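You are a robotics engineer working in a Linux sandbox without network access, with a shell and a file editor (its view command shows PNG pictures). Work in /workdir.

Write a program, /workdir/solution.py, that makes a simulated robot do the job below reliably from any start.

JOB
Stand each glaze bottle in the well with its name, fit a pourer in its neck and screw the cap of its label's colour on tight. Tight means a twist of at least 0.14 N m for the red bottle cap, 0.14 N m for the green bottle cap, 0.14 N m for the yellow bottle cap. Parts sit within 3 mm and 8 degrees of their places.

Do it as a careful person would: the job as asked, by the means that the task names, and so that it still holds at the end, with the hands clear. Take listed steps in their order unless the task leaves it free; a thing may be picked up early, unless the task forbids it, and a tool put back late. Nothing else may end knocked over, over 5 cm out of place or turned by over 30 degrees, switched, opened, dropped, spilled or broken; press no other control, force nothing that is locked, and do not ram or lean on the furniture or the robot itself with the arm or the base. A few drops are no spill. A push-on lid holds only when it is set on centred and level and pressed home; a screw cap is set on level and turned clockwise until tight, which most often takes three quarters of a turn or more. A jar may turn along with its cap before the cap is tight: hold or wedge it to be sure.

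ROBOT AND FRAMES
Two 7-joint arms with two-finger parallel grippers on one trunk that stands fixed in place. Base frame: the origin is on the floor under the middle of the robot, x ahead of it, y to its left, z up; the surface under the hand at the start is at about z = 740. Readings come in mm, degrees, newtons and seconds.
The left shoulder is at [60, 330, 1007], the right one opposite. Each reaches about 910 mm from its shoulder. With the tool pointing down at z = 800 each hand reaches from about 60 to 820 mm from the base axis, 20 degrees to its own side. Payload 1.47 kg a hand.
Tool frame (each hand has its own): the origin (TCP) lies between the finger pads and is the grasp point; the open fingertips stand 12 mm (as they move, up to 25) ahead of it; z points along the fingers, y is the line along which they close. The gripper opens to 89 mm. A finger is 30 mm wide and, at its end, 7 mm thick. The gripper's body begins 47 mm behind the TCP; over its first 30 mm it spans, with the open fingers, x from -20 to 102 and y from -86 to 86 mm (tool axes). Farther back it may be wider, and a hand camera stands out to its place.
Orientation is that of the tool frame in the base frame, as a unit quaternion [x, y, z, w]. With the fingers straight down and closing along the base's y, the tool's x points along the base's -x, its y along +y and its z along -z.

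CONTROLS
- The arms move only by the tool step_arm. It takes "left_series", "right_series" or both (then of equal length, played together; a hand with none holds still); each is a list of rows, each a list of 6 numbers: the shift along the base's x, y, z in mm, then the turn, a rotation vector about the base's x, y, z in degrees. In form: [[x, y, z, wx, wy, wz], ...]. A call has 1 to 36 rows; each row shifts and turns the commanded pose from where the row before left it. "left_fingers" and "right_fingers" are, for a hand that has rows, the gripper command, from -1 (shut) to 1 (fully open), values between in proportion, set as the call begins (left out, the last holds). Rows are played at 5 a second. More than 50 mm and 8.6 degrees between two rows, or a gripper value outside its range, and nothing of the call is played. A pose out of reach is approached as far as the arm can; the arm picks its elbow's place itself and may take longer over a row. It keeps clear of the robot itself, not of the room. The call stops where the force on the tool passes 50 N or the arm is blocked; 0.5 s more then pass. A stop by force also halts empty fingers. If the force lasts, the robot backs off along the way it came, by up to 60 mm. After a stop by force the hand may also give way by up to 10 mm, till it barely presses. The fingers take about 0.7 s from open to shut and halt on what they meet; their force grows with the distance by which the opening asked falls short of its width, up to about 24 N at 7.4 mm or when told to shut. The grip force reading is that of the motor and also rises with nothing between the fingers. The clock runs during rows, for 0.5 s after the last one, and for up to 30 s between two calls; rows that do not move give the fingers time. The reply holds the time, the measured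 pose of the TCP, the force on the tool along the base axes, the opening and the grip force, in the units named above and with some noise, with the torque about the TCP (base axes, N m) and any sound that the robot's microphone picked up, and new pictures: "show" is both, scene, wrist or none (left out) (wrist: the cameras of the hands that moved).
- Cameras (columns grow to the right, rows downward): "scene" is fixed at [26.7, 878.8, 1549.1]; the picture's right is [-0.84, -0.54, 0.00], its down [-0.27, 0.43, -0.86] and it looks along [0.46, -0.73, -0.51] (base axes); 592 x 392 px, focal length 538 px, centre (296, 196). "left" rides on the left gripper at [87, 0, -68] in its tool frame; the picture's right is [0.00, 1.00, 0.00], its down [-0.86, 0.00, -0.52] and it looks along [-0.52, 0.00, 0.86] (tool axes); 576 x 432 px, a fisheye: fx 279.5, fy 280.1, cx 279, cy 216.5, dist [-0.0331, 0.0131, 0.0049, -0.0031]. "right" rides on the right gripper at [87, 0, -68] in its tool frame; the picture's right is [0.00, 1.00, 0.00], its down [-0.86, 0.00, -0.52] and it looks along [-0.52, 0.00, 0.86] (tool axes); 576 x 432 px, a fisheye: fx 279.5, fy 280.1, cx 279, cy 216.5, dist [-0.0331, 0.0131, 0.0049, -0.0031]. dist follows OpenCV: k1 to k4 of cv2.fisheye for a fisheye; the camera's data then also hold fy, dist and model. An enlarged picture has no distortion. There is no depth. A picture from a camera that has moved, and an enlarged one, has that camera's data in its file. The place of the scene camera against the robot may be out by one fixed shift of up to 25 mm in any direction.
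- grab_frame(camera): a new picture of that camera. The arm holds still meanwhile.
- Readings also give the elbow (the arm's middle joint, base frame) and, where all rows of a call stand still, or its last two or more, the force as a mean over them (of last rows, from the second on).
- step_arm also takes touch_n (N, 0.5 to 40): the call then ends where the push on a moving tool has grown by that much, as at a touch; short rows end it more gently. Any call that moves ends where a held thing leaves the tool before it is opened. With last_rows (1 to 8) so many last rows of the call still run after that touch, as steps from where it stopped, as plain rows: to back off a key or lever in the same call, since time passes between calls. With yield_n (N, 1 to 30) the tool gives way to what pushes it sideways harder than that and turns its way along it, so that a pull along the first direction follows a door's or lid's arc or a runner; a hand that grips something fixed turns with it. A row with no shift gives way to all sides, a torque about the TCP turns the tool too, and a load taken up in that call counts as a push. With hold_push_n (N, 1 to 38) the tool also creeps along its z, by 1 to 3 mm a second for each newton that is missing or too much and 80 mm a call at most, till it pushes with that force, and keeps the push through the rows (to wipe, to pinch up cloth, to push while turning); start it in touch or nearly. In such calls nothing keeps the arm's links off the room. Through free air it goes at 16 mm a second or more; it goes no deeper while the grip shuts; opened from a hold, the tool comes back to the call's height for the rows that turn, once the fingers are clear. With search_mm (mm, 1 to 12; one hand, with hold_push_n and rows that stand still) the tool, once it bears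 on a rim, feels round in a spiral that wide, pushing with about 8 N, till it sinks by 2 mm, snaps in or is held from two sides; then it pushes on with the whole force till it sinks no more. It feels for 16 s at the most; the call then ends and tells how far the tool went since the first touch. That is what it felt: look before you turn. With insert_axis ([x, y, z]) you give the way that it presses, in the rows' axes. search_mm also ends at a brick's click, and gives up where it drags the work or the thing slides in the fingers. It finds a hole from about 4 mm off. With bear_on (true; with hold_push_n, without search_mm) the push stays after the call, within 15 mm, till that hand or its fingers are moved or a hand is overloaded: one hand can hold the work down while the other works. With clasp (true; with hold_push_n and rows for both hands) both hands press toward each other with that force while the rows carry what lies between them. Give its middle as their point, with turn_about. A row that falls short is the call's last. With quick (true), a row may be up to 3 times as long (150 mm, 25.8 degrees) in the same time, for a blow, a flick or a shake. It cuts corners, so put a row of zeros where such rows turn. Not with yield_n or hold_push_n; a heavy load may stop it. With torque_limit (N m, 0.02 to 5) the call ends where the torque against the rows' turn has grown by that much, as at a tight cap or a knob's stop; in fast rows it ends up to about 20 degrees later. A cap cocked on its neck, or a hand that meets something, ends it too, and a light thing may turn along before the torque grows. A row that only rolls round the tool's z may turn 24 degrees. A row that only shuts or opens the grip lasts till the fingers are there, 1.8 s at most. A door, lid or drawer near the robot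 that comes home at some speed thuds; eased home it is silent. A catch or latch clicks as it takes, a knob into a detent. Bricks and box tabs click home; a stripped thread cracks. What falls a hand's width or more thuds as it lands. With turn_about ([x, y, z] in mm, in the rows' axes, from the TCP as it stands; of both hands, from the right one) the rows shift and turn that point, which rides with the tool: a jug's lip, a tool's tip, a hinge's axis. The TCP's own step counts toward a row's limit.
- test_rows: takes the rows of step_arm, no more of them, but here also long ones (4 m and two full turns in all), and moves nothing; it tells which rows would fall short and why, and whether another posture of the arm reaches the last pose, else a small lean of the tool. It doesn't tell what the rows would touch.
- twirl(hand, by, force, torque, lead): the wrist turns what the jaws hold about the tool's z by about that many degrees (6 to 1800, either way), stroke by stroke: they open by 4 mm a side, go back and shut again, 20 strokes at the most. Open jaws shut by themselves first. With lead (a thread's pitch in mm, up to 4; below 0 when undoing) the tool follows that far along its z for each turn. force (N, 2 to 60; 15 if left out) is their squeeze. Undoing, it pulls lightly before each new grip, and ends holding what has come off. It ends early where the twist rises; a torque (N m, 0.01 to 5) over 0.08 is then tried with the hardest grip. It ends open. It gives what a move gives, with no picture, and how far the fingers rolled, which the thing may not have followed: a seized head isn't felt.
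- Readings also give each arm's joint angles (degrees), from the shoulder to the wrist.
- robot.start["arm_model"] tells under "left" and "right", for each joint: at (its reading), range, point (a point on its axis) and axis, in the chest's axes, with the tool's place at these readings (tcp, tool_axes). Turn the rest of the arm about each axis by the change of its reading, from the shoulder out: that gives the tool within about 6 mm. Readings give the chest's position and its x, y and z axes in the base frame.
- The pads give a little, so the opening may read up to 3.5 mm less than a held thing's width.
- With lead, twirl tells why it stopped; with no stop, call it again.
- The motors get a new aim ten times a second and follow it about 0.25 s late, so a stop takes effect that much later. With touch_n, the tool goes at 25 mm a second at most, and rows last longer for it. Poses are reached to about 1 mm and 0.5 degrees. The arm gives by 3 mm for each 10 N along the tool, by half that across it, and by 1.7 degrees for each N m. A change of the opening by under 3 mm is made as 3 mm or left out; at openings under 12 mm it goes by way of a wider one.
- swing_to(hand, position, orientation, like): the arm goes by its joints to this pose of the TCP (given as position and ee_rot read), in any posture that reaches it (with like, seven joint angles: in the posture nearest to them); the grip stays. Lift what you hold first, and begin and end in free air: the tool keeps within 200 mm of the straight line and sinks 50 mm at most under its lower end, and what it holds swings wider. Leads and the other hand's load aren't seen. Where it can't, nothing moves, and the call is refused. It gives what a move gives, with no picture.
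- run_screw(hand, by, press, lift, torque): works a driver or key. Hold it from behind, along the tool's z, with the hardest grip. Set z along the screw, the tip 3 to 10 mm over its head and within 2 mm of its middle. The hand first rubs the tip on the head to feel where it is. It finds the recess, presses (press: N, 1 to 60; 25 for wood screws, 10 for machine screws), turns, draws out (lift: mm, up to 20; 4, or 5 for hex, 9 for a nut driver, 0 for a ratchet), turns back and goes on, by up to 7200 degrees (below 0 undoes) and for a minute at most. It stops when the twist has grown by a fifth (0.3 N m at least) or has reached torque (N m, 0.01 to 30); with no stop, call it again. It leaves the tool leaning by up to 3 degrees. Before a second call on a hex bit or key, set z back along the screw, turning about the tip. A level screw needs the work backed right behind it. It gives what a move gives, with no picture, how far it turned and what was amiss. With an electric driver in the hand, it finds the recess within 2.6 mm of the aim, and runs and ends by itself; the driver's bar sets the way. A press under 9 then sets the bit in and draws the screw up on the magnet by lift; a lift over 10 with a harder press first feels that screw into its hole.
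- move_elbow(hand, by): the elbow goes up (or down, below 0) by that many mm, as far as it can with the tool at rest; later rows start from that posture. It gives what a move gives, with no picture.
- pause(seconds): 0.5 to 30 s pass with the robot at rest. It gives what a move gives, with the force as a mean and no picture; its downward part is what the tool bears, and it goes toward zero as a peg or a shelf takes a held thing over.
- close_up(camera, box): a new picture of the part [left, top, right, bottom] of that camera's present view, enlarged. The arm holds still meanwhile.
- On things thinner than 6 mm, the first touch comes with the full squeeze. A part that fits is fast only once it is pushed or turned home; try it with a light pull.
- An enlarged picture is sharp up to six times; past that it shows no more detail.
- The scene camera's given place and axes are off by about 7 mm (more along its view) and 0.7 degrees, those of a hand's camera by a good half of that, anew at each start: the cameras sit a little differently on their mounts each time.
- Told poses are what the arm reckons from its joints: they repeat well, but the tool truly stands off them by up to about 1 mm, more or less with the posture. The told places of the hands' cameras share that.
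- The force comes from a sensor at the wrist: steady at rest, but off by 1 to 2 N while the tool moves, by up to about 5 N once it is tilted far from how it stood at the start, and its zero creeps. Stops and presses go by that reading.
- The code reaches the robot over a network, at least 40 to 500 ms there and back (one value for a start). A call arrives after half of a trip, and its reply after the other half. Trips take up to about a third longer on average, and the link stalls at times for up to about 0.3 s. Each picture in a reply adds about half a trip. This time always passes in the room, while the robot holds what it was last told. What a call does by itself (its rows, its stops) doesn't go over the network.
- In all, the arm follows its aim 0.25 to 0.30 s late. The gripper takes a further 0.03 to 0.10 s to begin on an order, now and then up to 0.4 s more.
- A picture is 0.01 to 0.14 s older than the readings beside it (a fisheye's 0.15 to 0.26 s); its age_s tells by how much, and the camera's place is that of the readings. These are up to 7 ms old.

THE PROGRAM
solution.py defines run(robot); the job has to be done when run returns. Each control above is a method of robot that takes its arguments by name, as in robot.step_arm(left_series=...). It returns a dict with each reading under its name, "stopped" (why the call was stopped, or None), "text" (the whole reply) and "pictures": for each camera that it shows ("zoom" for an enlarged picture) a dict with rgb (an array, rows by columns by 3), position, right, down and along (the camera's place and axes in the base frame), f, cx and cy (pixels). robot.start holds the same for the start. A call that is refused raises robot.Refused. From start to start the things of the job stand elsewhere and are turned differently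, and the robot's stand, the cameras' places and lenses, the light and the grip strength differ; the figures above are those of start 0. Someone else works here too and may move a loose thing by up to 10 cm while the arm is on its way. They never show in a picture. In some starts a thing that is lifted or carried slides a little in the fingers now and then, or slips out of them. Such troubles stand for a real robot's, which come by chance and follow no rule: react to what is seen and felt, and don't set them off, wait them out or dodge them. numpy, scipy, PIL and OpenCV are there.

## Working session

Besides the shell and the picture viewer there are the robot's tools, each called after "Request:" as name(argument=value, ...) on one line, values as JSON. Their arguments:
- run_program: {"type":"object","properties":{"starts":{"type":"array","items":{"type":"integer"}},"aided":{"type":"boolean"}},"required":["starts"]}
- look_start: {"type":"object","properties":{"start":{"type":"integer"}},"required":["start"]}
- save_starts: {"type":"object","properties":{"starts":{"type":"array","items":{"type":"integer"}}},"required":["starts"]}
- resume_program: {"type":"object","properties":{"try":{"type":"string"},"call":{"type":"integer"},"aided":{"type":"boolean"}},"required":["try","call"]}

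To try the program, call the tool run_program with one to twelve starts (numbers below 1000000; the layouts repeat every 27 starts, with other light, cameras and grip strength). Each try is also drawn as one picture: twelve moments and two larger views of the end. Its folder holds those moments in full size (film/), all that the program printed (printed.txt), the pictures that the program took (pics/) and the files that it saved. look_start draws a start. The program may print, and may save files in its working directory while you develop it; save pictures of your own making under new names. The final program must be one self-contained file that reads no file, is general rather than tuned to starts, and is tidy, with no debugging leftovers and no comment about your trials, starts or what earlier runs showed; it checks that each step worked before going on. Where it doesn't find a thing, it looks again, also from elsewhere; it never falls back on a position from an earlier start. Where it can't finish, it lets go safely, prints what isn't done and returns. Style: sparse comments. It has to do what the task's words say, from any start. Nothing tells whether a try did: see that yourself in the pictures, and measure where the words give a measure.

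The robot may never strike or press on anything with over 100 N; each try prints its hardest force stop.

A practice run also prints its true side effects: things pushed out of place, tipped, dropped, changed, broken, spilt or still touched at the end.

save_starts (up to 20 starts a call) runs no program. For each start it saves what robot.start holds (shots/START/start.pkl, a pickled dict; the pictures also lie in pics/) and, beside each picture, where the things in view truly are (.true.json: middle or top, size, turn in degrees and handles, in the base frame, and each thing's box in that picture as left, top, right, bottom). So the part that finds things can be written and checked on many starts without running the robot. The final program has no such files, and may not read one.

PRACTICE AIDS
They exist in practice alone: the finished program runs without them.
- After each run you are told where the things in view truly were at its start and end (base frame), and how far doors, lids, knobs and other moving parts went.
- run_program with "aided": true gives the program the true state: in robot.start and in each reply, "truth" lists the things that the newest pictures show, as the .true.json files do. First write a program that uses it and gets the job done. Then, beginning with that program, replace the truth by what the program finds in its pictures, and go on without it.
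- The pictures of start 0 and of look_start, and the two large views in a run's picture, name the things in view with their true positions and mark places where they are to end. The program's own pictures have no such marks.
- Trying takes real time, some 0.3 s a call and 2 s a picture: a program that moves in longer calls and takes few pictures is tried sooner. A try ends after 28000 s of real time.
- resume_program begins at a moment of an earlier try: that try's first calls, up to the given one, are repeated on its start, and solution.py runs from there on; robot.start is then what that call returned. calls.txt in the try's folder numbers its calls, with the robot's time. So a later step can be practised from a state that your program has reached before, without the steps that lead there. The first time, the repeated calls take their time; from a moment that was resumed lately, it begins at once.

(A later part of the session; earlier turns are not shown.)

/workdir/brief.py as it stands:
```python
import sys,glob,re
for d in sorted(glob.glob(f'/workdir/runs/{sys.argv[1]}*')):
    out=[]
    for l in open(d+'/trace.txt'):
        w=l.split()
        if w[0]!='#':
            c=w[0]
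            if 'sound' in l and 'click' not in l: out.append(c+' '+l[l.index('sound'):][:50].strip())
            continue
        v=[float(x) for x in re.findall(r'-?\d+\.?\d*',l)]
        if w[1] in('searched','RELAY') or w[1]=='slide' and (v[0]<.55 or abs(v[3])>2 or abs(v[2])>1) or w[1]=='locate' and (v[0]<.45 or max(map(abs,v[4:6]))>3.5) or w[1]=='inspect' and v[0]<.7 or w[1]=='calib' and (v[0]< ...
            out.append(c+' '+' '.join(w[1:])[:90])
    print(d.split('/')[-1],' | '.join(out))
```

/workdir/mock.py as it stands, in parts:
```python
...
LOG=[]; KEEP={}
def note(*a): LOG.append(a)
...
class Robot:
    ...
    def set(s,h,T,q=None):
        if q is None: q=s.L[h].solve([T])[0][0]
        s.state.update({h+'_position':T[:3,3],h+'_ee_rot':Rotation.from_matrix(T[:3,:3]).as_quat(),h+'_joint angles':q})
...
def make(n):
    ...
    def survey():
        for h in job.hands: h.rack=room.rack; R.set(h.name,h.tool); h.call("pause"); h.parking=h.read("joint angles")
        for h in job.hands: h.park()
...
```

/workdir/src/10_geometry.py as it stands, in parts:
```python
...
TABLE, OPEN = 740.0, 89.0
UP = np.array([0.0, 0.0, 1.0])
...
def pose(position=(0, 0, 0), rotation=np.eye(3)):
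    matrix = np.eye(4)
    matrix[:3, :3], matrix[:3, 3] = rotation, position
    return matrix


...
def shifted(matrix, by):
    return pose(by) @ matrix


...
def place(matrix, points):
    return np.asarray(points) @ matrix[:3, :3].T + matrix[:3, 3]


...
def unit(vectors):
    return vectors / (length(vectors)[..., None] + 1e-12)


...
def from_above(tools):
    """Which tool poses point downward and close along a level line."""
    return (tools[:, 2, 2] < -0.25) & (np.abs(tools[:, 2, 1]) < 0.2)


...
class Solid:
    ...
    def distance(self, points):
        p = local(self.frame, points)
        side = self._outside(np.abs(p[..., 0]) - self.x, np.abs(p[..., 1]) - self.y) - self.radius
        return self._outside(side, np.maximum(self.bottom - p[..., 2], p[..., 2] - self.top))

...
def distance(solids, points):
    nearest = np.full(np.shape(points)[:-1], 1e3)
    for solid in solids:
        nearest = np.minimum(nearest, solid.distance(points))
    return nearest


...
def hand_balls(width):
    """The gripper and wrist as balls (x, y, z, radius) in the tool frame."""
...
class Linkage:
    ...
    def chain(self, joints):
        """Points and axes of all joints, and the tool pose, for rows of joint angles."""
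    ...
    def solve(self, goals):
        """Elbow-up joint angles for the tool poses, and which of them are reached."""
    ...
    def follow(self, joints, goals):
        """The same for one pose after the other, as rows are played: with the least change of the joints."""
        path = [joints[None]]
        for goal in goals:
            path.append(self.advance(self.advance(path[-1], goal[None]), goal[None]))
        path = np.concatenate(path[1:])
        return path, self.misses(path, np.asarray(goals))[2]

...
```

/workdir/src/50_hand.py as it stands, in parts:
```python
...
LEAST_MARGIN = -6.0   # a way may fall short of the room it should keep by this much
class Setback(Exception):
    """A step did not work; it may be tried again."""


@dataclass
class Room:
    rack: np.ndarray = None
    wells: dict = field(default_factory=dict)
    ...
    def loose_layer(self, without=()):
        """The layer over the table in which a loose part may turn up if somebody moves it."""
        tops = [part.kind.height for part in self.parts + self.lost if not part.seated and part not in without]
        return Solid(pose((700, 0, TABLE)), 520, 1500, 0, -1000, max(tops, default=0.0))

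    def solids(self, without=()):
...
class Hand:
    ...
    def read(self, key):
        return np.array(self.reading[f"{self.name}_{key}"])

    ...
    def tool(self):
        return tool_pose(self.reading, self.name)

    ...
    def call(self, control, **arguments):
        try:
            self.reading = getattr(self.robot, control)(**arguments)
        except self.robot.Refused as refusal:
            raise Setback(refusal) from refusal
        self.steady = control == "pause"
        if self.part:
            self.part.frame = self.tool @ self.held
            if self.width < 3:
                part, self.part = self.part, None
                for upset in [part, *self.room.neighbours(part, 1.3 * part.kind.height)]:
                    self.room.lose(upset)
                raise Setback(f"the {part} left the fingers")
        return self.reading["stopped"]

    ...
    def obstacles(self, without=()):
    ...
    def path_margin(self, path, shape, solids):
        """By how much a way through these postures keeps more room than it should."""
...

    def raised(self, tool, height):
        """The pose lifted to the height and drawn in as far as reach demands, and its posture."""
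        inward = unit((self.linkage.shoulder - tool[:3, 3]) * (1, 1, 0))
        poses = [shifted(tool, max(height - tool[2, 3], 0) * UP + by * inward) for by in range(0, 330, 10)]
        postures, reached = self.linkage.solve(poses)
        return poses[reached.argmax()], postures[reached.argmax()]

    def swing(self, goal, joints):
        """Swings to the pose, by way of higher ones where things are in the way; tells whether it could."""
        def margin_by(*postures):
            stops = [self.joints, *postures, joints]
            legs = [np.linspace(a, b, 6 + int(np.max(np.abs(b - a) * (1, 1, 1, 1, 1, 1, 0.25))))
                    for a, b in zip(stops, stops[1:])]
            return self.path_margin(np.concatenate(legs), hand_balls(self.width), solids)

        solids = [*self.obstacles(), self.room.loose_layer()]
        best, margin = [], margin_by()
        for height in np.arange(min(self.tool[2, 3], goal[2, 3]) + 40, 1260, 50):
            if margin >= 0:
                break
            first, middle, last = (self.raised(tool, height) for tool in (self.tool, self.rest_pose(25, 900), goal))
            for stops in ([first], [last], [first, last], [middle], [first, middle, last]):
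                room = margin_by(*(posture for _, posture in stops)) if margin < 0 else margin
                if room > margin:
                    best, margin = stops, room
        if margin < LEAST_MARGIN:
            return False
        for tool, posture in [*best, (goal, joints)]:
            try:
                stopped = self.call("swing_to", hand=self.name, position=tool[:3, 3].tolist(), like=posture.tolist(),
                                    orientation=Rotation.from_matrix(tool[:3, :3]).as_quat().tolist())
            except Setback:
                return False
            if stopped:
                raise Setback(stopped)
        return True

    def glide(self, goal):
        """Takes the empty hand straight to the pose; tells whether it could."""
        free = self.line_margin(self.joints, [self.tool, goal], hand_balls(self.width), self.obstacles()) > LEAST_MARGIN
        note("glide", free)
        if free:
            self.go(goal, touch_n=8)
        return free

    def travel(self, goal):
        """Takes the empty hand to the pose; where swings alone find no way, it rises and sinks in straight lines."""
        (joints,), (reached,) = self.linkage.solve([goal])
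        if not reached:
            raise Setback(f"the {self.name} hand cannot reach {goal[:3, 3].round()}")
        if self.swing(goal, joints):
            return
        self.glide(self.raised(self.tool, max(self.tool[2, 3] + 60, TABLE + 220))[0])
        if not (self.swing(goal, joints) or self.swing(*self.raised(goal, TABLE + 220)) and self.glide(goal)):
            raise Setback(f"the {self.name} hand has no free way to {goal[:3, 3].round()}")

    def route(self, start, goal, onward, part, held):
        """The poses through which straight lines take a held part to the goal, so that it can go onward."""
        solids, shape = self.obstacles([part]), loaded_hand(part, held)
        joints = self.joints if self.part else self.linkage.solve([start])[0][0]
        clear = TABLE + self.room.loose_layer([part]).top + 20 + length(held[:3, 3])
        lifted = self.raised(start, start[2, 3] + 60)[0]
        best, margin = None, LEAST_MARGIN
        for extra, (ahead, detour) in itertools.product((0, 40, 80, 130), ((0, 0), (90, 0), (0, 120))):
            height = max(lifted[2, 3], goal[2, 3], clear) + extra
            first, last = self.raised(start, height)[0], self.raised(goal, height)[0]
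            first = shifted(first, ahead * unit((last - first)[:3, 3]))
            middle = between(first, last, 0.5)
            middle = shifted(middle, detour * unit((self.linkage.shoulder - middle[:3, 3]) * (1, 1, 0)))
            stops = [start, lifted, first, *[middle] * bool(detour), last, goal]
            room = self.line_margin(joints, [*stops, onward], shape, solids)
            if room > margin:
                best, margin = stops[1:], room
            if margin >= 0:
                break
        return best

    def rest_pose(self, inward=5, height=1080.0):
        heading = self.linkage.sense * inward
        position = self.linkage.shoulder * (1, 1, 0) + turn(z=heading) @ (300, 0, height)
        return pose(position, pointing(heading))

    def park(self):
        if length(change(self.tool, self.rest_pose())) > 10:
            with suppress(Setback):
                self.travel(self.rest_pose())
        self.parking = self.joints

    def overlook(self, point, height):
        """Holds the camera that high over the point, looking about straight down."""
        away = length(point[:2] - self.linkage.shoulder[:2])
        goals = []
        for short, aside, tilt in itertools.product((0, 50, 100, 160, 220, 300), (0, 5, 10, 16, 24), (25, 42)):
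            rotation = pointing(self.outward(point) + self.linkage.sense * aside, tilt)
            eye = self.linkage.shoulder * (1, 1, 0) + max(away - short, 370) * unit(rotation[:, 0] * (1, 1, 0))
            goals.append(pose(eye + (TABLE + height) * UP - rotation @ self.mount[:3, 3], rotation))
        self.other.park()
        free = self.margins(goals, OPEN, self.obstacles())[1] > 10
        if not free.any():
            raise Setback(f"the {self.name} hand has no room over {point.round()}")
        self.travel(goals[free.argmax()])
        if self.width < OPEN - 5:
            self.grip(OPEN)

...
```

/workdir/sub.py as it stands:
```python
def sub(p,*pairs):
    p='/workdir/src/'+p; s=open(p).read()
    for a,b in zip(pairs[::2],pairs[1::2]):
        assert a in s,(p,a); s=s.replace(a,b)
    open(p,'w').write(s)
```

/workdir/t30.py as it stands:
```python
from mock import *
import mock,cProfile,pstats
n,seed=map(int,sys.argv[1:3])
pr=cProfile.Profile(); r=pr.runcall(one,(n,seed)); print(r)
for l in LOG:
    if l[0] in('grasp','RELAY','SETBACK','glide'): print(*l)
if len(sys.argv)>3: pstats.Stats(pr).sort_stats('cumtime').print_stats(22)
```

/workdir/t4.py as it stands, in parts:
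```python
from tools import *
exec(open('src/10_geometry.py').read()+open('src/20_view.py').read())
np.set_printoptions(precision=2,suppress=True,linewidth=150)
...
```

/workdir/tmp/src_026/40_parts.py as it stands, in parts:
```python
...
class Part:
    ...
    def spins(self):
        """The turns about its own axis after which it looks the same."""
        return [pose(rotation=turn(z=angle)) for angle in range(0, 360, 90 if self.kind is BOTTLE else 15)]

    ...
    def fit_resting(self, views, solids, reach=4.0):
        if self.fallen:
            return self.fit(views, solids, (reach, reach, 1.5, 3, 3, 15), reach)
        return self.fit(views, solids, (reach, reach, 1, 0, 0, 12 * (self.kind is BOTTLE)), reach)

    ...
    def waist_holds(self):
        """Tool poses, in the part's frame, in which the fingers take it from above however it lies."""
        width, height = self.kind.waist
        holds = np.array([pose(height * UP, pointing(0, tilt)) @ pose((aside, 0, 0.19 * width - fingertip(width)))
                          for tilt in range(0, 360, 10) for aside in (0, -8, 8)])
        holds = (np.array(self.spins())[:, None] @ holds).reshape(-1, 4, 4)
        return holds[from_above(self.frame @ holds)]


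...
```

```bash
cd /workdir && cat > tmp/p.py <<'EOF'
from sub import sub
sub('10_geometry.py','''(tools[:, 2, 2] < -0.25)''','''(tools[:, 2, 2] < -0.45)''')
sub('40_parts.py','''(reach, reach, 1.5, 3, 3, 15)''','''(reach, reach, 0.4, 1, 1, 15)''','''        holds = (np.array(self.spins())[:, None] @ holds).reshape(-1, 4, 4)
''','''        body = np.array([ball for ball in hand_balls(width) if ball[2] < -60])
        holds = holds[[np.all(distance(self.solids(), place(self.frame @ hold, body[:, :3])) > body[:, 3] + 4)
                       for hold in holds]]
        holds = (np.array(self.spins())[:, None] @ holds).reshape(-1, 4, 4)
''')
sub('50_hand.py','''        for short, aside, tilt in itertools.product((0, 50, 100, 160, 220, 300), (0, 5, 10, 16, 24), (25, 42)):
''','''        for short, aside, tilt in itertools.product((0, 50, -60, 100, -120, 160, 220, 300), (0, 5, 10, 16, 24), (25, 42)):
''','''        """Takes the empty hand to the pose; where swings alone find no way, it rises and sinks in straight lines."""
''','''        """Takes the empty hand to the pose; where swings alone find no way, straight lines help out."""
        def arrives():
            return self.swing(goal, joints) or self.swing(*self.raised(goal, TABLE + 220)) and self.glide(goal)

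        def rises():
            return self.glide(self.raised(self.tool, max(self.tool[2, 3] + 40, TABLE + 220))[0])

        def draws_back():
            return self.glide(pose(self.rest_pose(25)[:3, 3] + (80, 0, 0), self.tool[:3, :3]))

''','''        if self.swing(goal, joints):
            return
        self.glide(self.raised(self.tool, max(self.tool[2, 3] + 60, TABLE + 220))[0])
        if not (self.swing(goal, joints) or self.swing(*self.raised(goal, TABLE + 220)) and self.glide(goal)):
''','''        if not (arrives() or rises() and arrives() or draws_back() and arrives()):
''')
EOF
PYTHONPATH=. python3 tmp/p.py; cat > t33.py <<'EOF'
from mock import *
for n,h,q in ((0,1,[110, 68, -35, 106, 89, -38, -9]),(21,0,[122, 62, -62, 117, -23, 15, 106]),(0,1,[85, 38, -2, 102, -30, 92, 157]),(10,1,[147,-52,-115,81,-6,77,-95])):
    job=make(n); job.survey(); H=job.hands[h]; R=H.robot
    R.set(H.name,H.linkage.chain(np.array([q],float))[2][0],np.array(q,float)); H.call('pause'); t=time.time()
    H.park(); print(n,H.tool[:3,3],LOG,time.time()-t)
EOF
python3 t33.py; python3 t30.py 1 -2 | head -30
```

```text
0 [401. 157. 960.] [('glide', np.True_), ('glide', False)] 16.320550680160522
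21 [ 359.  304. 1080.] [('glide', np.True_)] 7.504850625991821
0 [ 412. -203. 1080.] [('glide', np.False_), ('glide', np.True_)] 5.7417426109313965
10 [ 599. -107.  948.] [('glide', np.False_), ('glide', np.False_)] 4.933045148849487
(1, -2, 'green bottle lean 90 head -15 [585.   7.] rel [ 60. 173.]', 14, 2, 55, [], False)
grasp yellow bottle [561.  83.] right 2 1 tilt 0 open 68
grasp green bottle [523.  24.] left 16 1 tilt 90 open 56
RELAY [441.  74.] 90 90
grasp green bottle [441.  74.] left 22 33 tilt 50 open 68
RELAY [525.  74.] 90 0
grasp green bottle [525.  74.] left 1 2 tilt 0 open 68
grasp red bottle [400.  39.] left 0 2 tilt 0 open 68
grasp yellow pourer [ 469. -361.] right 2 0 tilt 0 open 34
grasp green pourer [ 698. -164.] right 1 0 tilt 0 open 34
grasp red pourer [ 618. -351.] right 2 0 tilt 0 open 34
grasp yellow cap [ 612. -407.] right 1 0 tilt 0 open 55.5
grasp green cap [ 543. -492.] right 18 16 tilt 30 open 55.5
grasp red cap [ 685. -385.] right 1 0 tilt 0 open 55.5
```

```bash
cd /workdir && cat > tmp/p.py <<'EOF'
from sub import sub
s=open('src/50_hand.py').read()
a=s.index('    def raised(self'); b=s.index('    def route(self')
s=s[:a]+'''    def raised(self, tool, height):
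        """The pose lifted to the height and drawn in as far as reach demands."""
        inward = unit((self.linkage.shoulder - tool[:3, 3]) * (1, 1, 0))
        poses = [shifted(tool, max(height - tool[2, 3], 0) * UP + by * inward) for by in range(0, 330, 10)]
        return poses[self.linkage.solve(poses)[1].argmax()]

    def detours(self, goal):
        """Postures by way of which the arm might swing to the pose, the plainest first."""
        def postures(height):
            tools = [self.raised(tool, height) for tool in (self.tool, self.rest_pose(25, 900), goal)]
            return self.linkage.follow(self.joints, tools[:1] * 3)[0][-1], *self.linkage.solve(tools[1:])[0]

        yield []
        for first, middle, last in map(postures, np.arange(min(self.tool[2, 3], goal[2, 3]) + 40, 1260, 50)):
            yield from ([first], [last], [first, last], [middle], [first, middle, last])
        first, _, last = postures(TABLE + 260)
        for early in itertools.product((False, True), repeat=7):
            yield [first, np.where(early, last, first), last]

    def ways(self, goal, joints):
        """Those of the detours that leave the empty hand enough room."""
        solids, shape = [*self.obstacles(), self.room.loose_layer()], hand_balls(self.width)
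        best, margin = None, LEAST_MARGIN
        for count, postures in enumerate(self.detours(goal)):
            stops = [self.joints, *postures, joints]
            legs = [np.linspace(a, b, 6 + int(np.max(np.abs(b - a) * (1, 1, 1, 1, 1, 1, 0.25))))
                    for a, b in zip(stops, stops[1:])]
            room = self.path_margin(np.concatenate(legs), shape, solids)
            if room > margin:
                best, margin = stops[1:], room
            if best and margin >= -0.1 * count:
                note("way", count, round(margin))
                yield np.array(best)
                best, margin = None, LEAST_MARGIN

    def travel(self, goal):
        """Swings the empty hand to the pose."""
        (joints,), (reached,) = self.linkage.solve([goal])
        for postures in itertools.islice(self.ways(goal, joints), 4 if reached else 0):
            with suppress(Refusal):
                for tool, posture in zip([*self.linkage.chain(postures)[2][:-1], goal], postures):
                    if self.call("swing_to", hand=self.name, position=tool[:3, 3].tolist(), like=posture.tolist(),
                                 orientation=Rotation.from_matrix(tool[:3, :3]).as_quat().tolist()):
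                        raise Setback(self.reading["stopped"])
                return
        raise Setback(f"the {self.name} hand has no free way to {goal[:3, 3].round()}")

'''+s[b:]
open('src/50_hand.py','w').write(s)
sub('50_hand.py','''self.raised(start, start[2, 3] + 60)[0]''','''self.raised(start, start[2, 3] + 60)''','''self.raised(start, height)[0], self.raised(goal, height)[0]''','''self.raised(start, height), self.raised(goal, height)''',
'''    """A step did not work; it may be tried again."""
''','''    """A step did not work; it may be tried again."""


class Refusal(Setback):
    """The robot did not take an order, and nothing moved."""
''','''raise Setback(refusal) from refusal''','''raise Refusal(refusal) from refusal''')
EOF
PYTHONPATH=. python3 tmp/p.py; python3 t33.py
```

```text
0 [401. 157. 793.] [('way', 0, 18), ('way', 13, -1)] 15.684959173202515
21 [ 359.  304. 1080.] [('way', 0, 18), ('way', 0, 18), ('way', 6, 2)] 0.4064502716064453
0 [232.  32. 806.] [('way', 0, 18), ('way', 13, -1)] 9.221014022827148
10 [ 599. -107.  948.] [('way', 0, 18), ('way', 0, 8)] 12.588169813156128
```

```bash
cd /workdir && cat > t34.py <<'EOF'
from mock import *
for n,h,q in ((0,1,[110, 68, -35, 106, 89, -38, -9]),(0,1,[85, 38, -2, 102, -30, 92, 157])):
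    job=make(n); job.survey(); s=job.hands[h]; R=s.robot
    R.set(s.name,s.linkage.chain(np.array([q],float))[2][0],np.array(q,float)); s.call('pause')
    goal=s.rest_pose(); joints=s.linkage.solve([goal])[0][0]
    solids, shape = [*s.obstacles(), s.room.loose_layer()], hand_balls(s.width)
    print(len(s.room.solids()),len(solids))
    for c,P in enumerate(s.detours(goal)):
        if c in (21,25,41):
            stops=[s.joints,*P,joints]; print(c,*stops)
            for a,b in zip(stops,stops[1:]):
                path=np.linspace(a,b,50); C,r=s.linkage.shape(path,shape)
                print('   ',[(k,int((x.distance(C)-r).min(0).argmin()),round((x.distance(C)-r).min())) for k,x in enumerate(solids) if (x.distance(C)-r).min()<12])
EOF
python3 t34.py
```

```text
35 57
21 [110.  68. -35. 106.  89. -38.  -9.] [113.  35. -42. 103. 106. -42. -56.] [ 26. -36. -14. 129.  -8.  86.   9.]
    [(35, 11, 2), (49, 84, -7), (55, 11, 1), (56, 118, -104)]
    [(7, 2, 8), (49, 86, -10), (50, 86, 7)]
25 [110.  68. -35. 106.  89. -38.  -9.] [113.  35. -42. 103. 106. -42. -56.] [ 44. -37. -14. 137.  -9.  79.   9.] [ 26. -36. -14. 129.  -8.  86.   9.] [ 26. -36. -14. 129.  -8.  86.   9.]
    [(35, 11, 2), (49, 84, -7), (55, 11, 1), (56, 118, -104)]
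    [(6, 2, 7), (7, 2, 4), (49, 86, -12), (50, 86, -2)]
    [(6, 2, 7), (7, 2, 12)]
    []
41 [110.  68. -35. 106.  89. -38.  -9.] [ 100.   28.  -35.   65.  129.  -57. -106.] [ 26. -36. -14. 129.  -8.  86.   9.]
    [(35, 11, -13), (47, 84, 10), (49, 80, -50), (50, 80, -42), (51, 84, -15), (52, 84, 6), (55, 11, -36), (56, 118, -104)]
    [(7, 2, 8)]
35 57
21 [ 85.  38.  -2. 102. -30.  92. 157.] [ 87.  19.  -2.  90. -34. 119. 142.] [ 26. -36. -14. 129.  -8.  86.   9.]
    [(35, 127, -39), (55, 127, -61), (56, 12, -81)]
    [(7, 2, 10)]
25 [ 85.  38.  -2. 102. -30.  92. 157.] [ 87.  19.  -2.  90. -34. 119. 142.] [ 44. -37. -14. 135.  -9.  81.   9.] [ 26. -36. -14. 129.  -8.  86.   9.] [ 26. -36. -14. 129.  -8.  86.   9.]
    [(35, 127, -39), (55, 127, -61), (56, 12, -81)]
    [(6, 2, 7), (7, 2, 4)]
    [(6, 2, 7), (7, 2, 11)]
    []
41 [ 85.  38.  -2. 102. -30.  92. 157.] [ 90.  27.  -2.  49. -53. 146. 114.] [ 26. -36. -14. 129.  -8.  86.   9.]
    [(35, 11, -43), (39, 127, 10), (40, 127, -30), (41, 127, -20), (55, 127, -79), (56, 12, -81)]
    [(7, 2, 10), (40, 127, 5)]
```

```bash
cd /workdir && cat > tmp/p.py <<'EOF'
from sub import sub
sub('50_hand.py','''        first, _, last = postures(TABLE + 260)
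        for early in itertools.product((False, True), repeat=7):
            yield [first, np.where(early, last, first), last]
''','''        for first, _, last in map(postures, TABLE + np.array([260, 180, 340])):
            for swivel, reach, *wrist in itertools.product((True, False), repeat=5):
                yield [first, np.where([swivel, reach, swivel, reach, *wrist], last, first), last]
''')
EOF
PYTHONPATH=. python3 tmp/p.py; python3 t33.py; sed -i "s/or w\[1\]=='calib'/or w[1]=='way' and v[0]>25 or w[1]=='calib'/" brief.py; ./build.sh; (python3 mock.py "[0,-2,-3]" > tmp/mock.txt 2>&1 &)
```

```text
0 [401. 157. 793.] [('way', 0, 18), ('way', 13, -1)] 12.812642574310303
21 [ 359.  304. 1080.] [('way', 0, 18), ('way', 0, 18), ('way', 6, 2)] 0.40747737884521484
0 [232.  32. 806.] [('way', 0, 18), ('way', 13, -1)] 7.304096937179565
10 [ 599. -107.  948.] [('way', 0, 18), ('way', 0, 8)] 8.745429992675781
```

Request:
run_program(starts=[107,100,101,200,201,202,203,204,205,206,207,208], aided=true)

```text
start 107: the program ran to its end; ended at 1353 s after 801 calls; force stops 0; side effects: none; picture: runs/028_start107/film.png
truly, at the start (base frame, mm): cherry glaze bottle middle [700.0, -45.0, 804.0], turned 32.0 degrees; white pourer middle [765.0, -195.0, 752.0], turned -19.0 degrees; apple glaze bottle middle [682.0, 91.0, 804.0], turned 40.0 degrees; white pourer middle [560.0, -260.0, 752.0], turned -121.0 degrees; chilli glaze bottle middle [773.0, 176.0, 804.0], turned 101.0 degrees; white pourer middle [570.0, -413.0, 752.0], turned -4.0 degrees; red bottle cap middle [767.0, -340.0, 757.0], turned 102.0 degrees; green bottle cap middle [855.0, -426.0, 757.0], turned 70.0 degrees; yellow bottle cap middle [721.0, -124.0, 757.0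], turned 25.0 degrees; ripe cherry middle [583.0, 388.0, 754.0], turned -115.0 degrees; ripe cherry middle [637.0, 389.0, 754.0], turned 44.0 degrees; ripe cherry middle [583.0, 440.0, 754.0], turned 178.0 degrees; brass thumb nut middle [723.0, 352.0, 759.0], turned -90.0 degrees; shallow cherry dish middle [610.0, 440.0, 746.0], turned -90.0 degrees
truly, at the end (base frame, mm): cherry glaze bottle middle [575.0, 15.0, 816.0], turned 0.0 degrees; white pourer middle [575.0, -64.0, 883.0], turned 11.0 degrees; apple glaze bottle middle [575.0, -65.0, 816.0], turned 0.0 degrees; white pourer middle [516.0, -325.0, 752.0], turned -56.0 degrees; chilli glaze bottle middle [575.0, -146.0, 816.0], turned 90.0 degrees; white pourer middle [575.0, 15.0, 883.0], turned 28.0 degrees; red bottle cap middle [575.0, 15.0, 883.0], turned -135.0 degrees; green bottle cap middle [575.0, -65.0, 883.0], turned 71.0 degrees; yellow bottle cap middle [721.0, -124.0, 757.0], turned 25.0 degrees; ripe cherry middle [583.0, 388.0, 754.0], turned -115.0 degrees; ripe cherry middle [583.0, 440.0, 754.0], turned 178.0 degrees; ripe cherry middle [637.0, 389.0, 754.0], turned 44.0 degrees; ripe cherry middle [584.0, 493.0, 754.0], turned 111.0 degrees; shallow cherry dish middle [610.0, 440.0, 746.0], turned -90.0 degrees; ripe cherry middle [637.0, 439.0, 754.0], turned -23.0 degrees
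chilli: the white pourer left the fingers
chilli: there is no free way for the white pourer
chilli: there is no free way for the white pourer
chilli: there is no free way for the white pourer
chilli: there is no free way for the white pourer
chilli: there is no free way for the white pourer
chilli: the white pourer left the fingers
chilli: no hand can take the white pourer to its place
Not done for the chilli bottle: fit its pourer, screw its cap on.

start 100: the program ran to its end; ended at 791 s after 413 calls; force stops 0; side effects: none; picture: runs/028_start100/film.png
truly, at the start (base frame, mm): cherry glaze bottle middle [799.0, -34.0, 804.0], turned -89.0 degrees; white pourer middle [526.0, -174.0, 752.0], turned -132.0 degrees; apple glaze bottle middle [601.0, 157.0, 804.0], turned 138.0 degrees; white pourer middle [494.0, -407.0, 752.0], turned -137.0 degrees; chilli glaze bottle middle [669.0, 45.0, 804.0], turned -91.0 degrees; white pourer middle [870.0, -498.0, 752.0], turned -86.0 degrees; red bottle cap middle [729.0, -117.0, 757.0], turned -36.0 degrees; green bottle cap middle [762.0, -234.0, 757.0], turned 98.0 degrees; yellow bottle cap middle [762.0, -472.0, 757.0], turned 94.0 degrees
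truly, at the end (base frame, mm): cherry glaze bottle middle [625.0, -85.0, 816.0], turned -180.0 degrees; white pourer middle [626.0, -244.0, 883.0], turned -71.0 degrees; apple glaze bottle middle [625.0, -165.0, 816.0], turned 2.0 degrees; white pourer middle [625.0, -165.0, 883.0], turned -100.0 degrees; chilli glaze bottle middle [626.0, -244.0, 816.0], turned -90.0 degrees; white pourer middle [625.0, -85.0, 883.0], turned -119.0 degrees; red bottle cap middle [625.0, -85.0, 883.0], turned 25.0 degrees; green bottle cap middle [625.0, -165.0, 883.0], turned -120.0 degrees; yellow bottle cap middle [626.0, -244.0, 883.0], turned 88.0 degrees; ripe cherry middle [633.0, 288.0, 754.0], turned -115.0 degrees; ripe cherry middle [633.0, 341.0, 754.0], turned 178.0 degrees; ripe cherry middle [634.0, 393.0, 754.0], turned 111.0 degrees

start 101: the program ran to its end; ended at 917 s after 457 calls; force stops 0; side effects: none; picture: runs/028_start101/film.png
truly, at the start (base frame, mm): cherry glaze bottle middle [674.0, 123.0, 804.0], turned -164.0 degrees; white pourer middle [916.0, -290.0, 752.0], turned 16.0 degrees; apple glaze bottle middle [627.0, 244.0, 804.0], turned 166.0 degrees; white pourer middle [671.0, -246.0, 752.0], turned 3.0 degrees; chilli glaze bottle middle [758.0, 55.0, 804.0], turned 72.0 degrees; white pourer middle [559.0, -444.0, 752.0], turned -27.0 degrees; red bottle cap middle [683.0, -54.0, 757.0], turned 68.0 degrees; green bottle cap middle [420.0, -210.0, 757.0], turned -87.0 degrees; yellow bottle cap middle [587.0, -278.0, 757.0], turned -117.0 degrees; ripe cherry middle [583.0, 388.0, 754.0], turned -115.0 degrees; ripe cherry middle [583.0, 441.0, 754.0], turned 178.0 degrees; ripe cherry middle [637.0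, 390.0, 754.0], turned 44.0 degrees; shallow cherry dish middle [610.0, 440.0, 746.0], turned -90.0 degrees; ripe cherry middle [637.0, 439.0, 754.0], turned -23.0 degrees; ripe cherry middle [584.0, 493.0, 754.0], turned 111.0 degrees
truly, at the end (base frame, mm): cherry glaze bottle middle [575.0, 15.0, 816.0], turned 180.0 degrees; white pourer middle [575.0, 15.0, 883.0], turned -14.0 degrees; apple glaze bottle middle [575.0, -64.0, 816.0], turned 90.0 degrees; white pourer middle [575.0, -145.0, 883.0], turned 18.0 degrees; chilli glaze bottle middle [575.0, -145.0, 816.0], turned 92.0 degrees; white pourer middle [576.0, -64.0, 883.0], turned 63.0 degrees; red bottle cap middle [575.0, 15.0, 883.0], turned 52.0 degrees; green bottle cap middle [575.0, -64.0, 883.0], turned 104.0 degrees; yellow bottle cap middle [575.0, -145.0, 883.0], turned -85.0 degrees; ripe cherry middle [583.0, 388.0, 754.0], turned -115.0 degrees; ripe cherry middle [583.0, 441.0, 754.0], turned 178.0 degrees; ripe cherry middle [637.0, 390.0, 754.0], turned 44.0 degrees; ripe cherry middle [584.0, 493.0, 754.0], turned 111.0 degrees; shallow cherry dish middle [610.0, 440.0, 746.0], turned -90.0 degrees
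cherry: stopped in row 4 (left hand): the held thing left the tool; the commanded pose is now the measured one
cherry: the red bottle left the fingers

start 200: the program ran to its end; ended at 842 s after 422 calls; force stops 0; side effects: none; picture: runs/028_start200/film.png
truly, at the start (base frame, mm): cherry glaze bottle middle [693.0, -259.0, 804.0], turned 102.0 degrees; white pourer middle [615.0, -187.0, 752.0], turned 142.0 degrees; apple glaze bottle middle [549.0, 53.0, 804.0], turned -101.0 degrees; white pourer middle [730.0, -583.0, 752.0], turned 159.0 degrees; chilli glaze bottle middle [612.0, -65.0, 804.0], turned 4.0 degrees; white pourer middle [664.0, -405.0, 752.0], turned -179.0 degrees; red bottle cap middle [409.0, -314.0, 757.0], turned 34.0 degrees; green bottle cap middle [563.0, -466.0, 757.0], turned -143.0 degrees; yellow bottle cap middle [498.0, -474.0, 757.0], turned 44.0 degrees; ripe cherry middle [533.0, 238.0, 754.0], turned -115.0 degrees; ripe cherry middle [587.0, 239.0, 754.0], turned 44.0 degrees; ripe cherry middle [533.0, 290.0, 754.0], turned 178.0 degrees
truly, at the end (base frame, mm): cherry glaze bottle middle [525.0, -135.0, 816.0], turned -179.0 degrees; white pourer middle [525.0, -294.0, 883.0], turned 131.0 degrees; apple glaze bottle middle [525.0, -215.0, 816.0], turned 1.0 degrees; white pourer middle [525.0, -134.0, 883.0], turned 54.0 degrees; chilli glaze bottle middle [526.0, -294.0, 816.0], turned 0.0 degrees; white pourer middle [525.0, -215.0, 883.0], turned -149.0 degrees; red bottle cap middle [525.0, -135.0, 883.0], turned -115.0 degrees; green bottle cap middle [525.0, -215.0, 883.0], turned -173.0 degrees; yellow bottle cap middle [526.0, -294.0, 883.0], turned -31.0 degrees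; ripe cherry middle [533.0, 290.0, 754.0], turned 178.0 degrees; ripe cherry middle [534.0, 343.0, 754.0], turned 111.0 degrees; ripe cherry middle [533.0, 238.0, 754.0], turned -115.0 degrees; shallow cherry dish middle [560.0, 290.0, 746.0], turned -90.0 degrees; ripe cherry middle [587.0, 289.0, 754.0], turned -23.0 degrees; ripe cherry middle [586.0, 340.0, 754.0], turned -90.0 degrees; ripe cherry middle [587.0, 239.0, 754.0], turned 44.0 degrees
cherry: the white pourer is not where it was

start 201: the program ran to its end; ended at 850 s after 420 calls; force stops 0; side effects: none; picture: runs/028_start201/film.png
truly, at the start (base frame, mm): cherry glaze bottle middle [610.0, 184.0, 804.0], turned 62.0 degrees; white pourer middle [715.0, 54.0, 752.0], turned -145.0 degrees; apple glaze bottle middle [690.0, -28.0, 804.0], turned 119.0 degrees; white pourer middle [789.0, -134.0, 752.0], turned 173.0 degrees; chilli glaze bottle middle [731.0, -108.0, 804.0], turned 166.0 degrees; white pourer middle [689.0, -397.0, 752.0], turned -146.0 degrees; red bottle cap middle [667.0, -172.0, 757.0], turned 163.0 degrees; green bottle cap middle [813.0, -319.0, 757.0], turned -170.0 degrees; yellow bottle cap middle [631.0, -266.0, 757.0], turned -161.0 degrees; ripe cherry middle [583.0, 388.0, 754.0], turned -115.0 degrees; ripe cherry middle [637.0, 390.0, 754.0], turned 44.0 degrees; ripe cherry middle [583.0, 441.0, 754.0], turned 178.0 degrees
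truly, at the end (base frame, mm): cherry glaze bottle middle [575.0, 15.0, 816.0], turned 0.0 degrees; white pourer middle [575.0, -65.0, 883.0], turned -144.0 degrees; apple glaze bottle middle [575.0, -65.0, 816.0], turned 90.0 degrees; chilli glaze bottle middle [576.0, -144.0, 816.0], turned -179.0 degrees; white pourer middle [575.0, 15.0, 883.0], turned -133.0 degrees; red bottle cap middle [575.0, 15.0, 883.0], turned -167.0 degrees; green bottle cap middle [575.0, -65.0, 883.0], turned -139.0 degrees; yellow bottle cap middle [576.0, -144.0, 883.0], turned 140.0 degrees; ripe cherry middle [583.0, 388.0, 754.0], turned -115.0 degrees; ripe cherry middle [583.0, 441.0, 754.0], turned 178.0 degrees; ripe cherry middle [637.0, 390.0, 754.0], turned 44.0 degrees; ripe cherry middle [584.0, 493.0, 754.0], turned 111.0 degrees; shallow cherry dish middle [610.0, 440.0, 746.0], turned -90.0 degrees; ripe cherry middle [637.0, 439.0, 754.0], turned -23.0 degrees

start 202: the program ran to its end; ended at 777 s after 400 calls; force stops 0; side effects: none; picture: runs/028_start202/film.png
truly, at the start (base frame, mm): cherry glaze bottle middle [412.0, 72.0, 804.0], turned -92.0 degrees; white pourer middle [777.0, -506.0, 752.0], turned 145.0 degrees; apple glaze bottle middle [618.0, 30.0, 804.0], turned 50.0 degrees; white pourer middle [616.0, -454.0, 752.0], turned 162.0 degrees; chilli glaze bottle middle [611.0, 177.0, 804.0], turned -36.0 degrees; white pourer middle [503.0, -388.0, 752.0], turned 180.0 degrees; red bottle cap middle [655.0, -361.0, 757.0], turned 52.0 degrees; green bottle cap middle [391.0, -202.0, 757.0], turned -7.0 degrees; yellow bottle cap middle [662.0, -174.0, 757.0], turned -157.0 degrees; ripe cherry middle [533.0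, 288.0, 754.0], turned -115.0 degrees; ripe cherry middle [587.0, 290.0, 754.0], turned 44.0 degrees; ripe cherry middle [533.0, 341.0, 754.0], turned 178.0 degrees; shallow cherry dish middle [560.0, 340.0, 746.0], turned -90.0 degrees; ripe cherry middle [587.0, 339.0, 754.0], turned -23.0 degrees
truly, at the end (base frame, mm): cherry glaze bottle middle [525.0, -85.0, 816.0], turned -179.0 degrees; white pourer middle [525.0, -85.0, 883.0], turned 56.0 degrees; apple glaze bottle middle [525.0, -164.0, 816.0], turned 1.0 degrees; white pourer middle [525.0, -165.0, 883.0], turned -92.0 degrees; chilli glaze bottle middle [525.0, -244.0, 816.0], turned -89.0 degrees; white pourer middle [525.0, -244.0, 883.0], turned -150.0 degrees; red bottle cap middle [525.0, -85.0, 883.0], turned 98.0 degrees; green bottle cap middle [525.0, -164.0, 883.0], turned 70.0 degrees; yellow bottle cap middle [525.0, -244.0, 883.0], turned -125.0 degrees; ripe cherry middle [533.0, 288.0, 754.0], turned -115.0 degrees; ripe cherry middle [533.0, 341.0, 754.0], turned 178.0 degrees; ripe cherry middle [534.0, 393.0, 754.0], turned 111.0 degrees; shallow cherry dish middle [560.0, 340.0, 746.0], turned -90.0 degrees; ripe cherry middle [587.0, 290.0, 754.0], turned 44.0 degrees; ripe cherry middle [587.0, 339.0, 754.0], turned -23.0 degrees; ripe cherry middle [586.0, 390.0, 754.0], turned -90.0 degrees

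start 203: the program ran to its end; ended at 857 s after 416 calls; force stops 0; side effects: none; picture: runs/028_start203/film.png
truly, at the start (base frame, mm): cherry glaze bottle middle [663.0, 109.0, 804.0], turned 56.0 degrees; white pourer middle [717.0, 31.0, 752.0], turned 132.0 degrees; apple glaze bottle middle [640.0, -117.0, 804.0], turned -49.0 degrees; white pourer middle [441.0, -163.0, 752.0], turned -135.0 degrees; chilli glaze bottle middle [478.0, 181.0, 804.0], turned -138.0 degrees; white pourer middle [568.0, -419.0, 752.0], turned 99.0 degrees; red bottle cap middle [407.0, -366.0, 757.0], turned -66.0 degrees; green bottle cap middle [348.0, -160.0, 757.0], turned 23.0 degrees; yellow bottle cap middle [651.0, -196.0, 757.0], turned -29.0 degrees; ripe cherry middle [533.0, 338.0, 754.0], turned -115.0 degrees; ripe cherry middle [587.0, 340.0, 754.0], turned 44.0 degrees; ripe cherry middle [533.0, 391.0, 754.0], turned 178.0 degrees; brass thumb nut middle [673.0, 302.0, 759.0], turned -90.0 degrees; shallow cherry dish middle [560.0, 390.0, 746.0], turned -90.0 degrees; ripe cherry middle [587.0, 389.0, 754.0], turned -23.0 degrees; coil spring middle [725.0, 302.0, 777.0], turned -90.0 degrees
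truly, at the end (base frame, mm): cherry glaze bottle middle [525.0, -35.0, 816.0], turned 2.0 degrees; white pourer middle [526.0, -115.0, 883.0], turned 119.0 degrees; apple glaze bottle middle [526.0, -115.0, 816.0], turned 1.0 degrees; white pourer middle [525.0, -195.0, 883.0], turned 79.0 degrees; chilli glaze bottle middle [525.0, -195.0, 816.0], turned -179.0 degrees; white pourer middle [525.0, -35.0, 883.0], turned 57.0 degrees; red bottle cap middle [525.0, -35.0, 883.0], turned -140.0 degrees; green bottle cap middle [526.0, -115.0, 883.0], turned -81.0 degrees; yellow bottle cap middle [525.0, -195.0, 883.0], turned -163.0 degrees; ripe cherry middle [533.0, 338.0, 754.0], turned -115.0 degrees; ripe cherry middle [533.0, 391.0, 754.0], turned 178.0 degrees; ripe cherry middle [534.0, 443.0, 754.0], turned 111.0 degrees; ripe cherry middle [587.0, 340.0, 754.0], turned 44.0 degrees; shallow cherry dish middle [560.0, 390.0, 746.0], turned -90.0 degrees; ripe cherry middle [587.0, 389.0, 754.0], turned -23.0 degrees; ripe cherry middle [585.0, 440.0, 754.0], turned -90.0 degrees

start 204: the program ran to its end; ended at 732 s after 416 calls; force stops 0; side effects: none; picture: runs/028_start204/film.png
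truly, at the start (base frame, mm): cherry glaze bottle middle [757.0, -78.0, 804.0], turned -31.0 degrees; white pourer middle [662.0, 51.0, 752.0], turned 96.0 degrees; apple glaze bottle middle [498.0, 33.0, 804.0], turned 12.0 degrees; white pourer middle [518.0, -254.0, 752.0], turned -155.0 degrees; chilli glaze bottle middle [549.0, 114.0, 804.0], turned 39.0 degrees; white pourer middle [538.0, -115.0, 752.0], turned -60.0 degrees; red bottle cap middle [691.0, -314.0, 757.0], turned -110.0 degrees; green bottle cap middle [796.0, -303.0, 757.0], turned 116.0 degrees; yellow bottle cap middle [538.0, -309.0, 757.0], turned 75.0 degrees; ripe cherry middle [633.0, 338.0, 754.0], turned -115.0 degrees
truly, at the end (base frame, mm): cherry glaze bottle middle [625.0, -34.0, 816.0], turned 1.0 degrees; white pourer middle [625.0, -115.0, 883.0], turned 66.0 degrees; apple glaze bottle middle [625.0, -115.0, 816.0], turned 91.0 degrees; white pourer middle [625.0, -34.0, 883.0], turned -109.0 degrees; chilli glaze bottle middle [625.0, -195.0, 816.0], turned 2.0 degrees; white pourer middle [625.0, -196.0, 883.0], turned 164.0 degrees; red bottle cap middle [625.0, -34.0, 883.0], turned -122.0 degrees; green bottle cap middle [625.0, -115.0, 883.0], turned 12.0 degrees; yellow bottle cap middle [625.0, -195.0, 883.0], turned -44.0 degrees; ripe cherry middle [633.0, 338.0, 754.0], turned -115.0 degrees; ripe cherry middle [633.0, 391.0, 754.0], turned 178.0 degrees; ripe cherry middle [634.0, 443.0, 754.0], turned 111.0 degrees

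start 205: the program ran to its end; ended at 807 s after 428 calls; force stops 0; side effects: none; picture: runs/028_start205/film.png
truly, at the start (base frame, mm): cherry glaze bottle middle [744.0, 220.0, 804.0], turned 147.0 degrees; white pourer middle [678.0, -316.0, 752.0], turned -31.0 degrees; apple glaze bottle middle [647.0, 185.0, 804.0], turned 65.0 degrees; white pourer middle [678.0, -86.0, 752.0], turned -128.0 degrees; chilli glaze bottle middle [567.0, 220.0, 804.0], turned 67.0 degrees; white pourer middle [773.0, -208.0, 752.0], turned -21.0 degrees; red bottle cap middle [749.0, 31.0, 757.0], turned -138.0 degrees; green bottle cap middle [637.0, -416.0, 757.0], turned 101.0 degrees; yellow bottle cap middle [700.0, -230.0, 757.0], turned -133.0 degrees; ripe cherry middle [583.0, 388.0, 754.0], turned -115.0 degrees; ripe cherry middle [637.0, 389.0, 754.0], turned 44.0 degrees; ripe cherry middle [583.0, 440.0, 754.0], turned 178.0 degrees; shallow cherry dish middle [610.0, 440.0, 746.0], turned -90.0 degrees; ripe cherry middle [637.0, 439.0, 754.0], turned -23.0 degrees; brass thumb nut middle [723.0, 352.0, 759.0], turned -90.0 degrees; ripe cherry middle [584.0, 493.0, 754.0], turned 111.0 degrees
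truly, at the end (base frame, mm): cherry glaze bottle middle [575.0, 15.0, 816.0], turned 91.0 degrees; white pourer middle [575.0, 15.0, 883.0], turned 30.0 degrees; apple glaze bottle middle [575.0, -64.0, 816.0], turned 0.0 degrees; white pourer middle [575.0, -146.0, 883.0], turned -126.0 degrees; chilli glaze bottle middle [575.0, -145.0, 816.0], turned 92.0 degrees; white pourer middle [575.0, -64.0, 883.0], turned 8.0 degrees; red bottle cap middle [575.0, 15.0, 883.0], turned -77.0 degrees; green bottle cap middle [575.0, -64.0, 883.0], turned 152.0 degrees; yellow bottle cap middle [575.0, -145.0, 883.0], turned 153.0 degrees; ripe cherry middle [583.0, 388.0, 754.0], turned -115.0 degrees; ripe cherry middle [583.0, 440.0, 754.0], turned 178.0 degrees; ripe cherry middle [637.0, 389.0, 754.0], turned 44.0 degrees; ripe cherry middle [584.0, 493.0, 754.0], turned 111.0 degrees; shallow cherry dish middle [610.0, 440.0, 746.0], turned -90.0 degrees; ripe cherry middle [637.0, 439.0, 754.0], turned -23.0 degrees
truly, parts that move: left window sash turns from 0 (shut) to 80 (open) degrees: 0 at the start, 0 to 0 on the way, 0 at the end

start 206: the program ran to its end; ended at 842 s after 413 calls; force stops 0; side effects: none; picture: runs/028_start206/film.png
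truly, at the start (base frame, mm): cherry glaze bottle middle [669.0, 187.0, 804.0], turned -11.0 degrees; white pourer middle [594.0, -68.0, 752.0], turned -7.0 degrees; apple glaze bottle middle [667.0, -11.0, 804.0], turned -58.0 degrees; white pourer middle [625.0, -279.0, 752.0], turned 96.0 degrees; chilli glaze bottle middle [392.0, 167.0, 804.0], turned 75.0 degrees; white pourer middle [639.0, -431.0, 752.0], turned -101.0 degrees; red bottle cap middle [634.0, -191.0, 757.0], turned -13.0 degrees; green bottle cap middle [518.0, -340.0, 757.0], turned -164.0 degrees; yellow bottle cap middle [694.0, -211.0, 757.0], turned -116.0 degrees; ripe cherry middle [533.0, 388.0, 754.0], turned -115.0 degrees; ripe cherry middle [587.0, 389.0, 754.0], turned 44.0 degrees; ripe cherry middle [533.0, 440.0, 754.0], turned 178.0 degrees; brass thumb nut middle [673.0, 352.0, 759.0], turned -90.0 degrees; shallow cherry dish middle [560.0, 440.0, 746.0], turned -90.0 degrees; ripe cherry middle [587.0, 439.0, 754.0], turned -23.0 degrees; ripe cherry middle [534.0, 493.0, 754.0], turned 111.0 degrees
truly, at the end (base frame, mm): cherry glaze bottle middle [525.0, 15.0, 816.0], turned -89.0 degrees; white pourer middle [525.0, -145.0, 883.0], turned 9.0 degrees; apple glaze bottle middle [524.0, -66.0, 816.0], turned -90.0 degrees; white pourer middle [524.0, -65.0, 883.0], turned 129.0 degrees; chilli glaze bottle middle [525.0, -145.0, 816.0], turned 0.0 degrees; white pourer middle [525.0, 16.0, 883.0], turned -68.0 degrees; red bottle cap middle [525.0, 15.0, 883.0], turned 105.0 degrees; green bottle cap middle [524.0, -66.0, 883.0], turned -134.0 degrees; yellow bottle cap middle [525.0, -145.0, 883.0], turned -25.0 degrees; ripe cherry middle [533.0, 388.0,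 754.0], turned -115.0 degrees; ripe cherry middle [533.0, 440.0, 754.0], turned 178.0 degrees; ripe cherry middle [587.0, 389.0, 754.0], turned 44.0 degrees; ripe cherry middle [534.0, 493.0, 754.0], turned 111.0 degrees; shallow cherry dish middle [560.0, 440.0, 746.0], turned -90.0 degrees; ripe cherry middle [587.0, 439.0, 754.0], turned -23.0 degrees; ripe cherry middle [586.0, 490.0, 754.0], turned -90.0 degrees

start 207: the program ran to its end; ended at 888 s after 470 calls; force stops 0; side effects: none; picture: runs/028_start207/film.png
truly, at the start (base frame, mm): cherry glaze bottle middle [695.0, 224.0, 804.0], turned -28.0 degrees; white pourer middle [578.0, -385.0, 752.0], turned 94.0 degrees; apple glaze bottle middle [622.0, 67.0, 804.0], turned 174.0 degrees; white pourer middle [640.0, -6.0, 752.0], turned -145.0 degrees; chilli glaze bottle middle [569.0, 290.0, 804.0], turned -54.0 degrees; white pourer middle [686.0, -367.0, 752.0], turned 180.0 degrees; red bottle cap middle [595.0, -225.0, 757.0], turned 59.0 degrees; green bottle cap middle [680.0, -269.0, 757.0], turned 8.0 degrees; yellow bottle cap middle [386.0, -356.0, 757.0], turned -166.0 degrees; ripe cherry middle [533.0, 388.0, 754.0], turned -115.0 degrees; ripe cherry middle [587.0, 390.0, 754.0], turned 44.0 degrees; brass thumb nut middle [673.0, 352.0, 759.0], turned -90.0 degrees; ripe cherry middle [533.0, 441.0, 754.0], turned 178.0 degrees; shallow cherry dish middle [560.0, 440.0, 746.0], turned -90.0 degrees; ripe cherry middle [587.0, 439.0, 754.0], turned -23.0 degrees; coil spring middle [725.0, 352.0, 777.0], turned -90.0 degrees
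truly, at the end (base frame, mm): cherry glaze bottle middle [525.0, 16.0, 816.0], turned -89.0 degrees; white pourer middle [525.0, -146.0, 883.0], turned 94.0 degrees; apple glaze bottle middle [525.0, -65.0, 816.0], turned 180.0 degrees; white pourer middle [525.0, -65.0, 883.0], turned -146.0 degrees; chilli glaze bottle middle [525.0, -145.0, 816.0], turned 1.0 degrees; white pourer middle [526.0, 16.0, 883.0], turned 167.0 degrees; red bottle cap middle [525.0, 16.0, 883.0], turned 91.0 degrees; green bottle cap middle [525.0, -65.0, 883.0], turned 38.0 degrees; yellow bottle cap middle [525.0, -145.0, 883.0], turned 91.0 degrees; ripe cherry middle [533.0, 388.0, 754.0], turned -115.0 degrees; ripe cherry middle [533.0, 441.0, 754.0], turned 178.0 degrees; ripe cherry middle [587.0, 390.0, 754.0], turned 44.0 degrees; ripe cherry middle [534.0, 493.0, 754.0], turned 111.0 degrees; shallow cherry dish middle [560.0, 440.0, 746.0], turned -90.0 degrees; ripe cherry middle [587.0, 439.0, 754.0], turned -23.0 degrees; ripe cherry middle [585.0, 490.0, 754.0], turned -90.0 degrees
chilli: the right hand has no free way to [511. 247. 886.]
cherry: there is no free way for the red bottle

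start 208: the program ran to its end; ended at 776 s after 433 calls; force stops 0; side effects: none; picture: runs/028_start208/film.png
truly, at the start (base frame, mm): cherry glaze bottle middle [799.0, -34.0, 804.0], turned -89.0 degrees; white pourer middle [526.0, -174.0, 752.0], turned -132.0 degrees; apple glaze bottle middle [601.0, 157.0, 804.0], turned 138.0 degrees; white pourer middle [494.0, -407.0, 752.0], turned -137.0 degrees; chilli glaze bottle middle [669.0, 45.0, 804.0], turned -91.0 degrees; white pourer middle [870.0, -498.0, 752.0], turned -86.0 degrees; red bottle cap middle [729.0, -117.0, 757.0], turned -36.0 degrees; green bottle cap middle [762.0, -234.0, 757.0], turned 98.0 degrees; yellow bottle cap middle [762.0, -472.0, 757.0], turned 94.0 degrees
truly, at the end (base frame, mm): cherry glaze bottle middle [625.0, -85.0, 816.0], turned -178.0 degrees; white pourer middle [625.0, -164.0, 883.0], turned -159.0 degrees; apple glaze bottle middle [625.0, -164.0, 816.0], turned 2.0 degrees; white pourer middle [625.0, -84.0, 883.0], turned -105.0 degrees; chilli glaze bottle middle [626.0, -245.0, 816.0], turned -91.0 degrees; white pourer middle [625.0, -245.0, 883.0], turned -134.0 degrees; red bottle cap middle [625.0, -85.0, 883.0], turned 86.0 degrees; green bottle cap middle [625.0, -164.0, 883.0], turned 174.0 degrees; yellow bottle cap middle [626.0, -245.0, 883.0], turned -27.0 degrees; ripe cherry middle [633.0, 288.0, 754.0], turned -115.0 degrees; ripe cherry middle [633.0, 341.0, 754.0], turned 178.0 degrees; ripe cherry middle [634.0, 393.0, 754.0], turned 111.0 degrees
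chilli: the white pourer is not where it was
```

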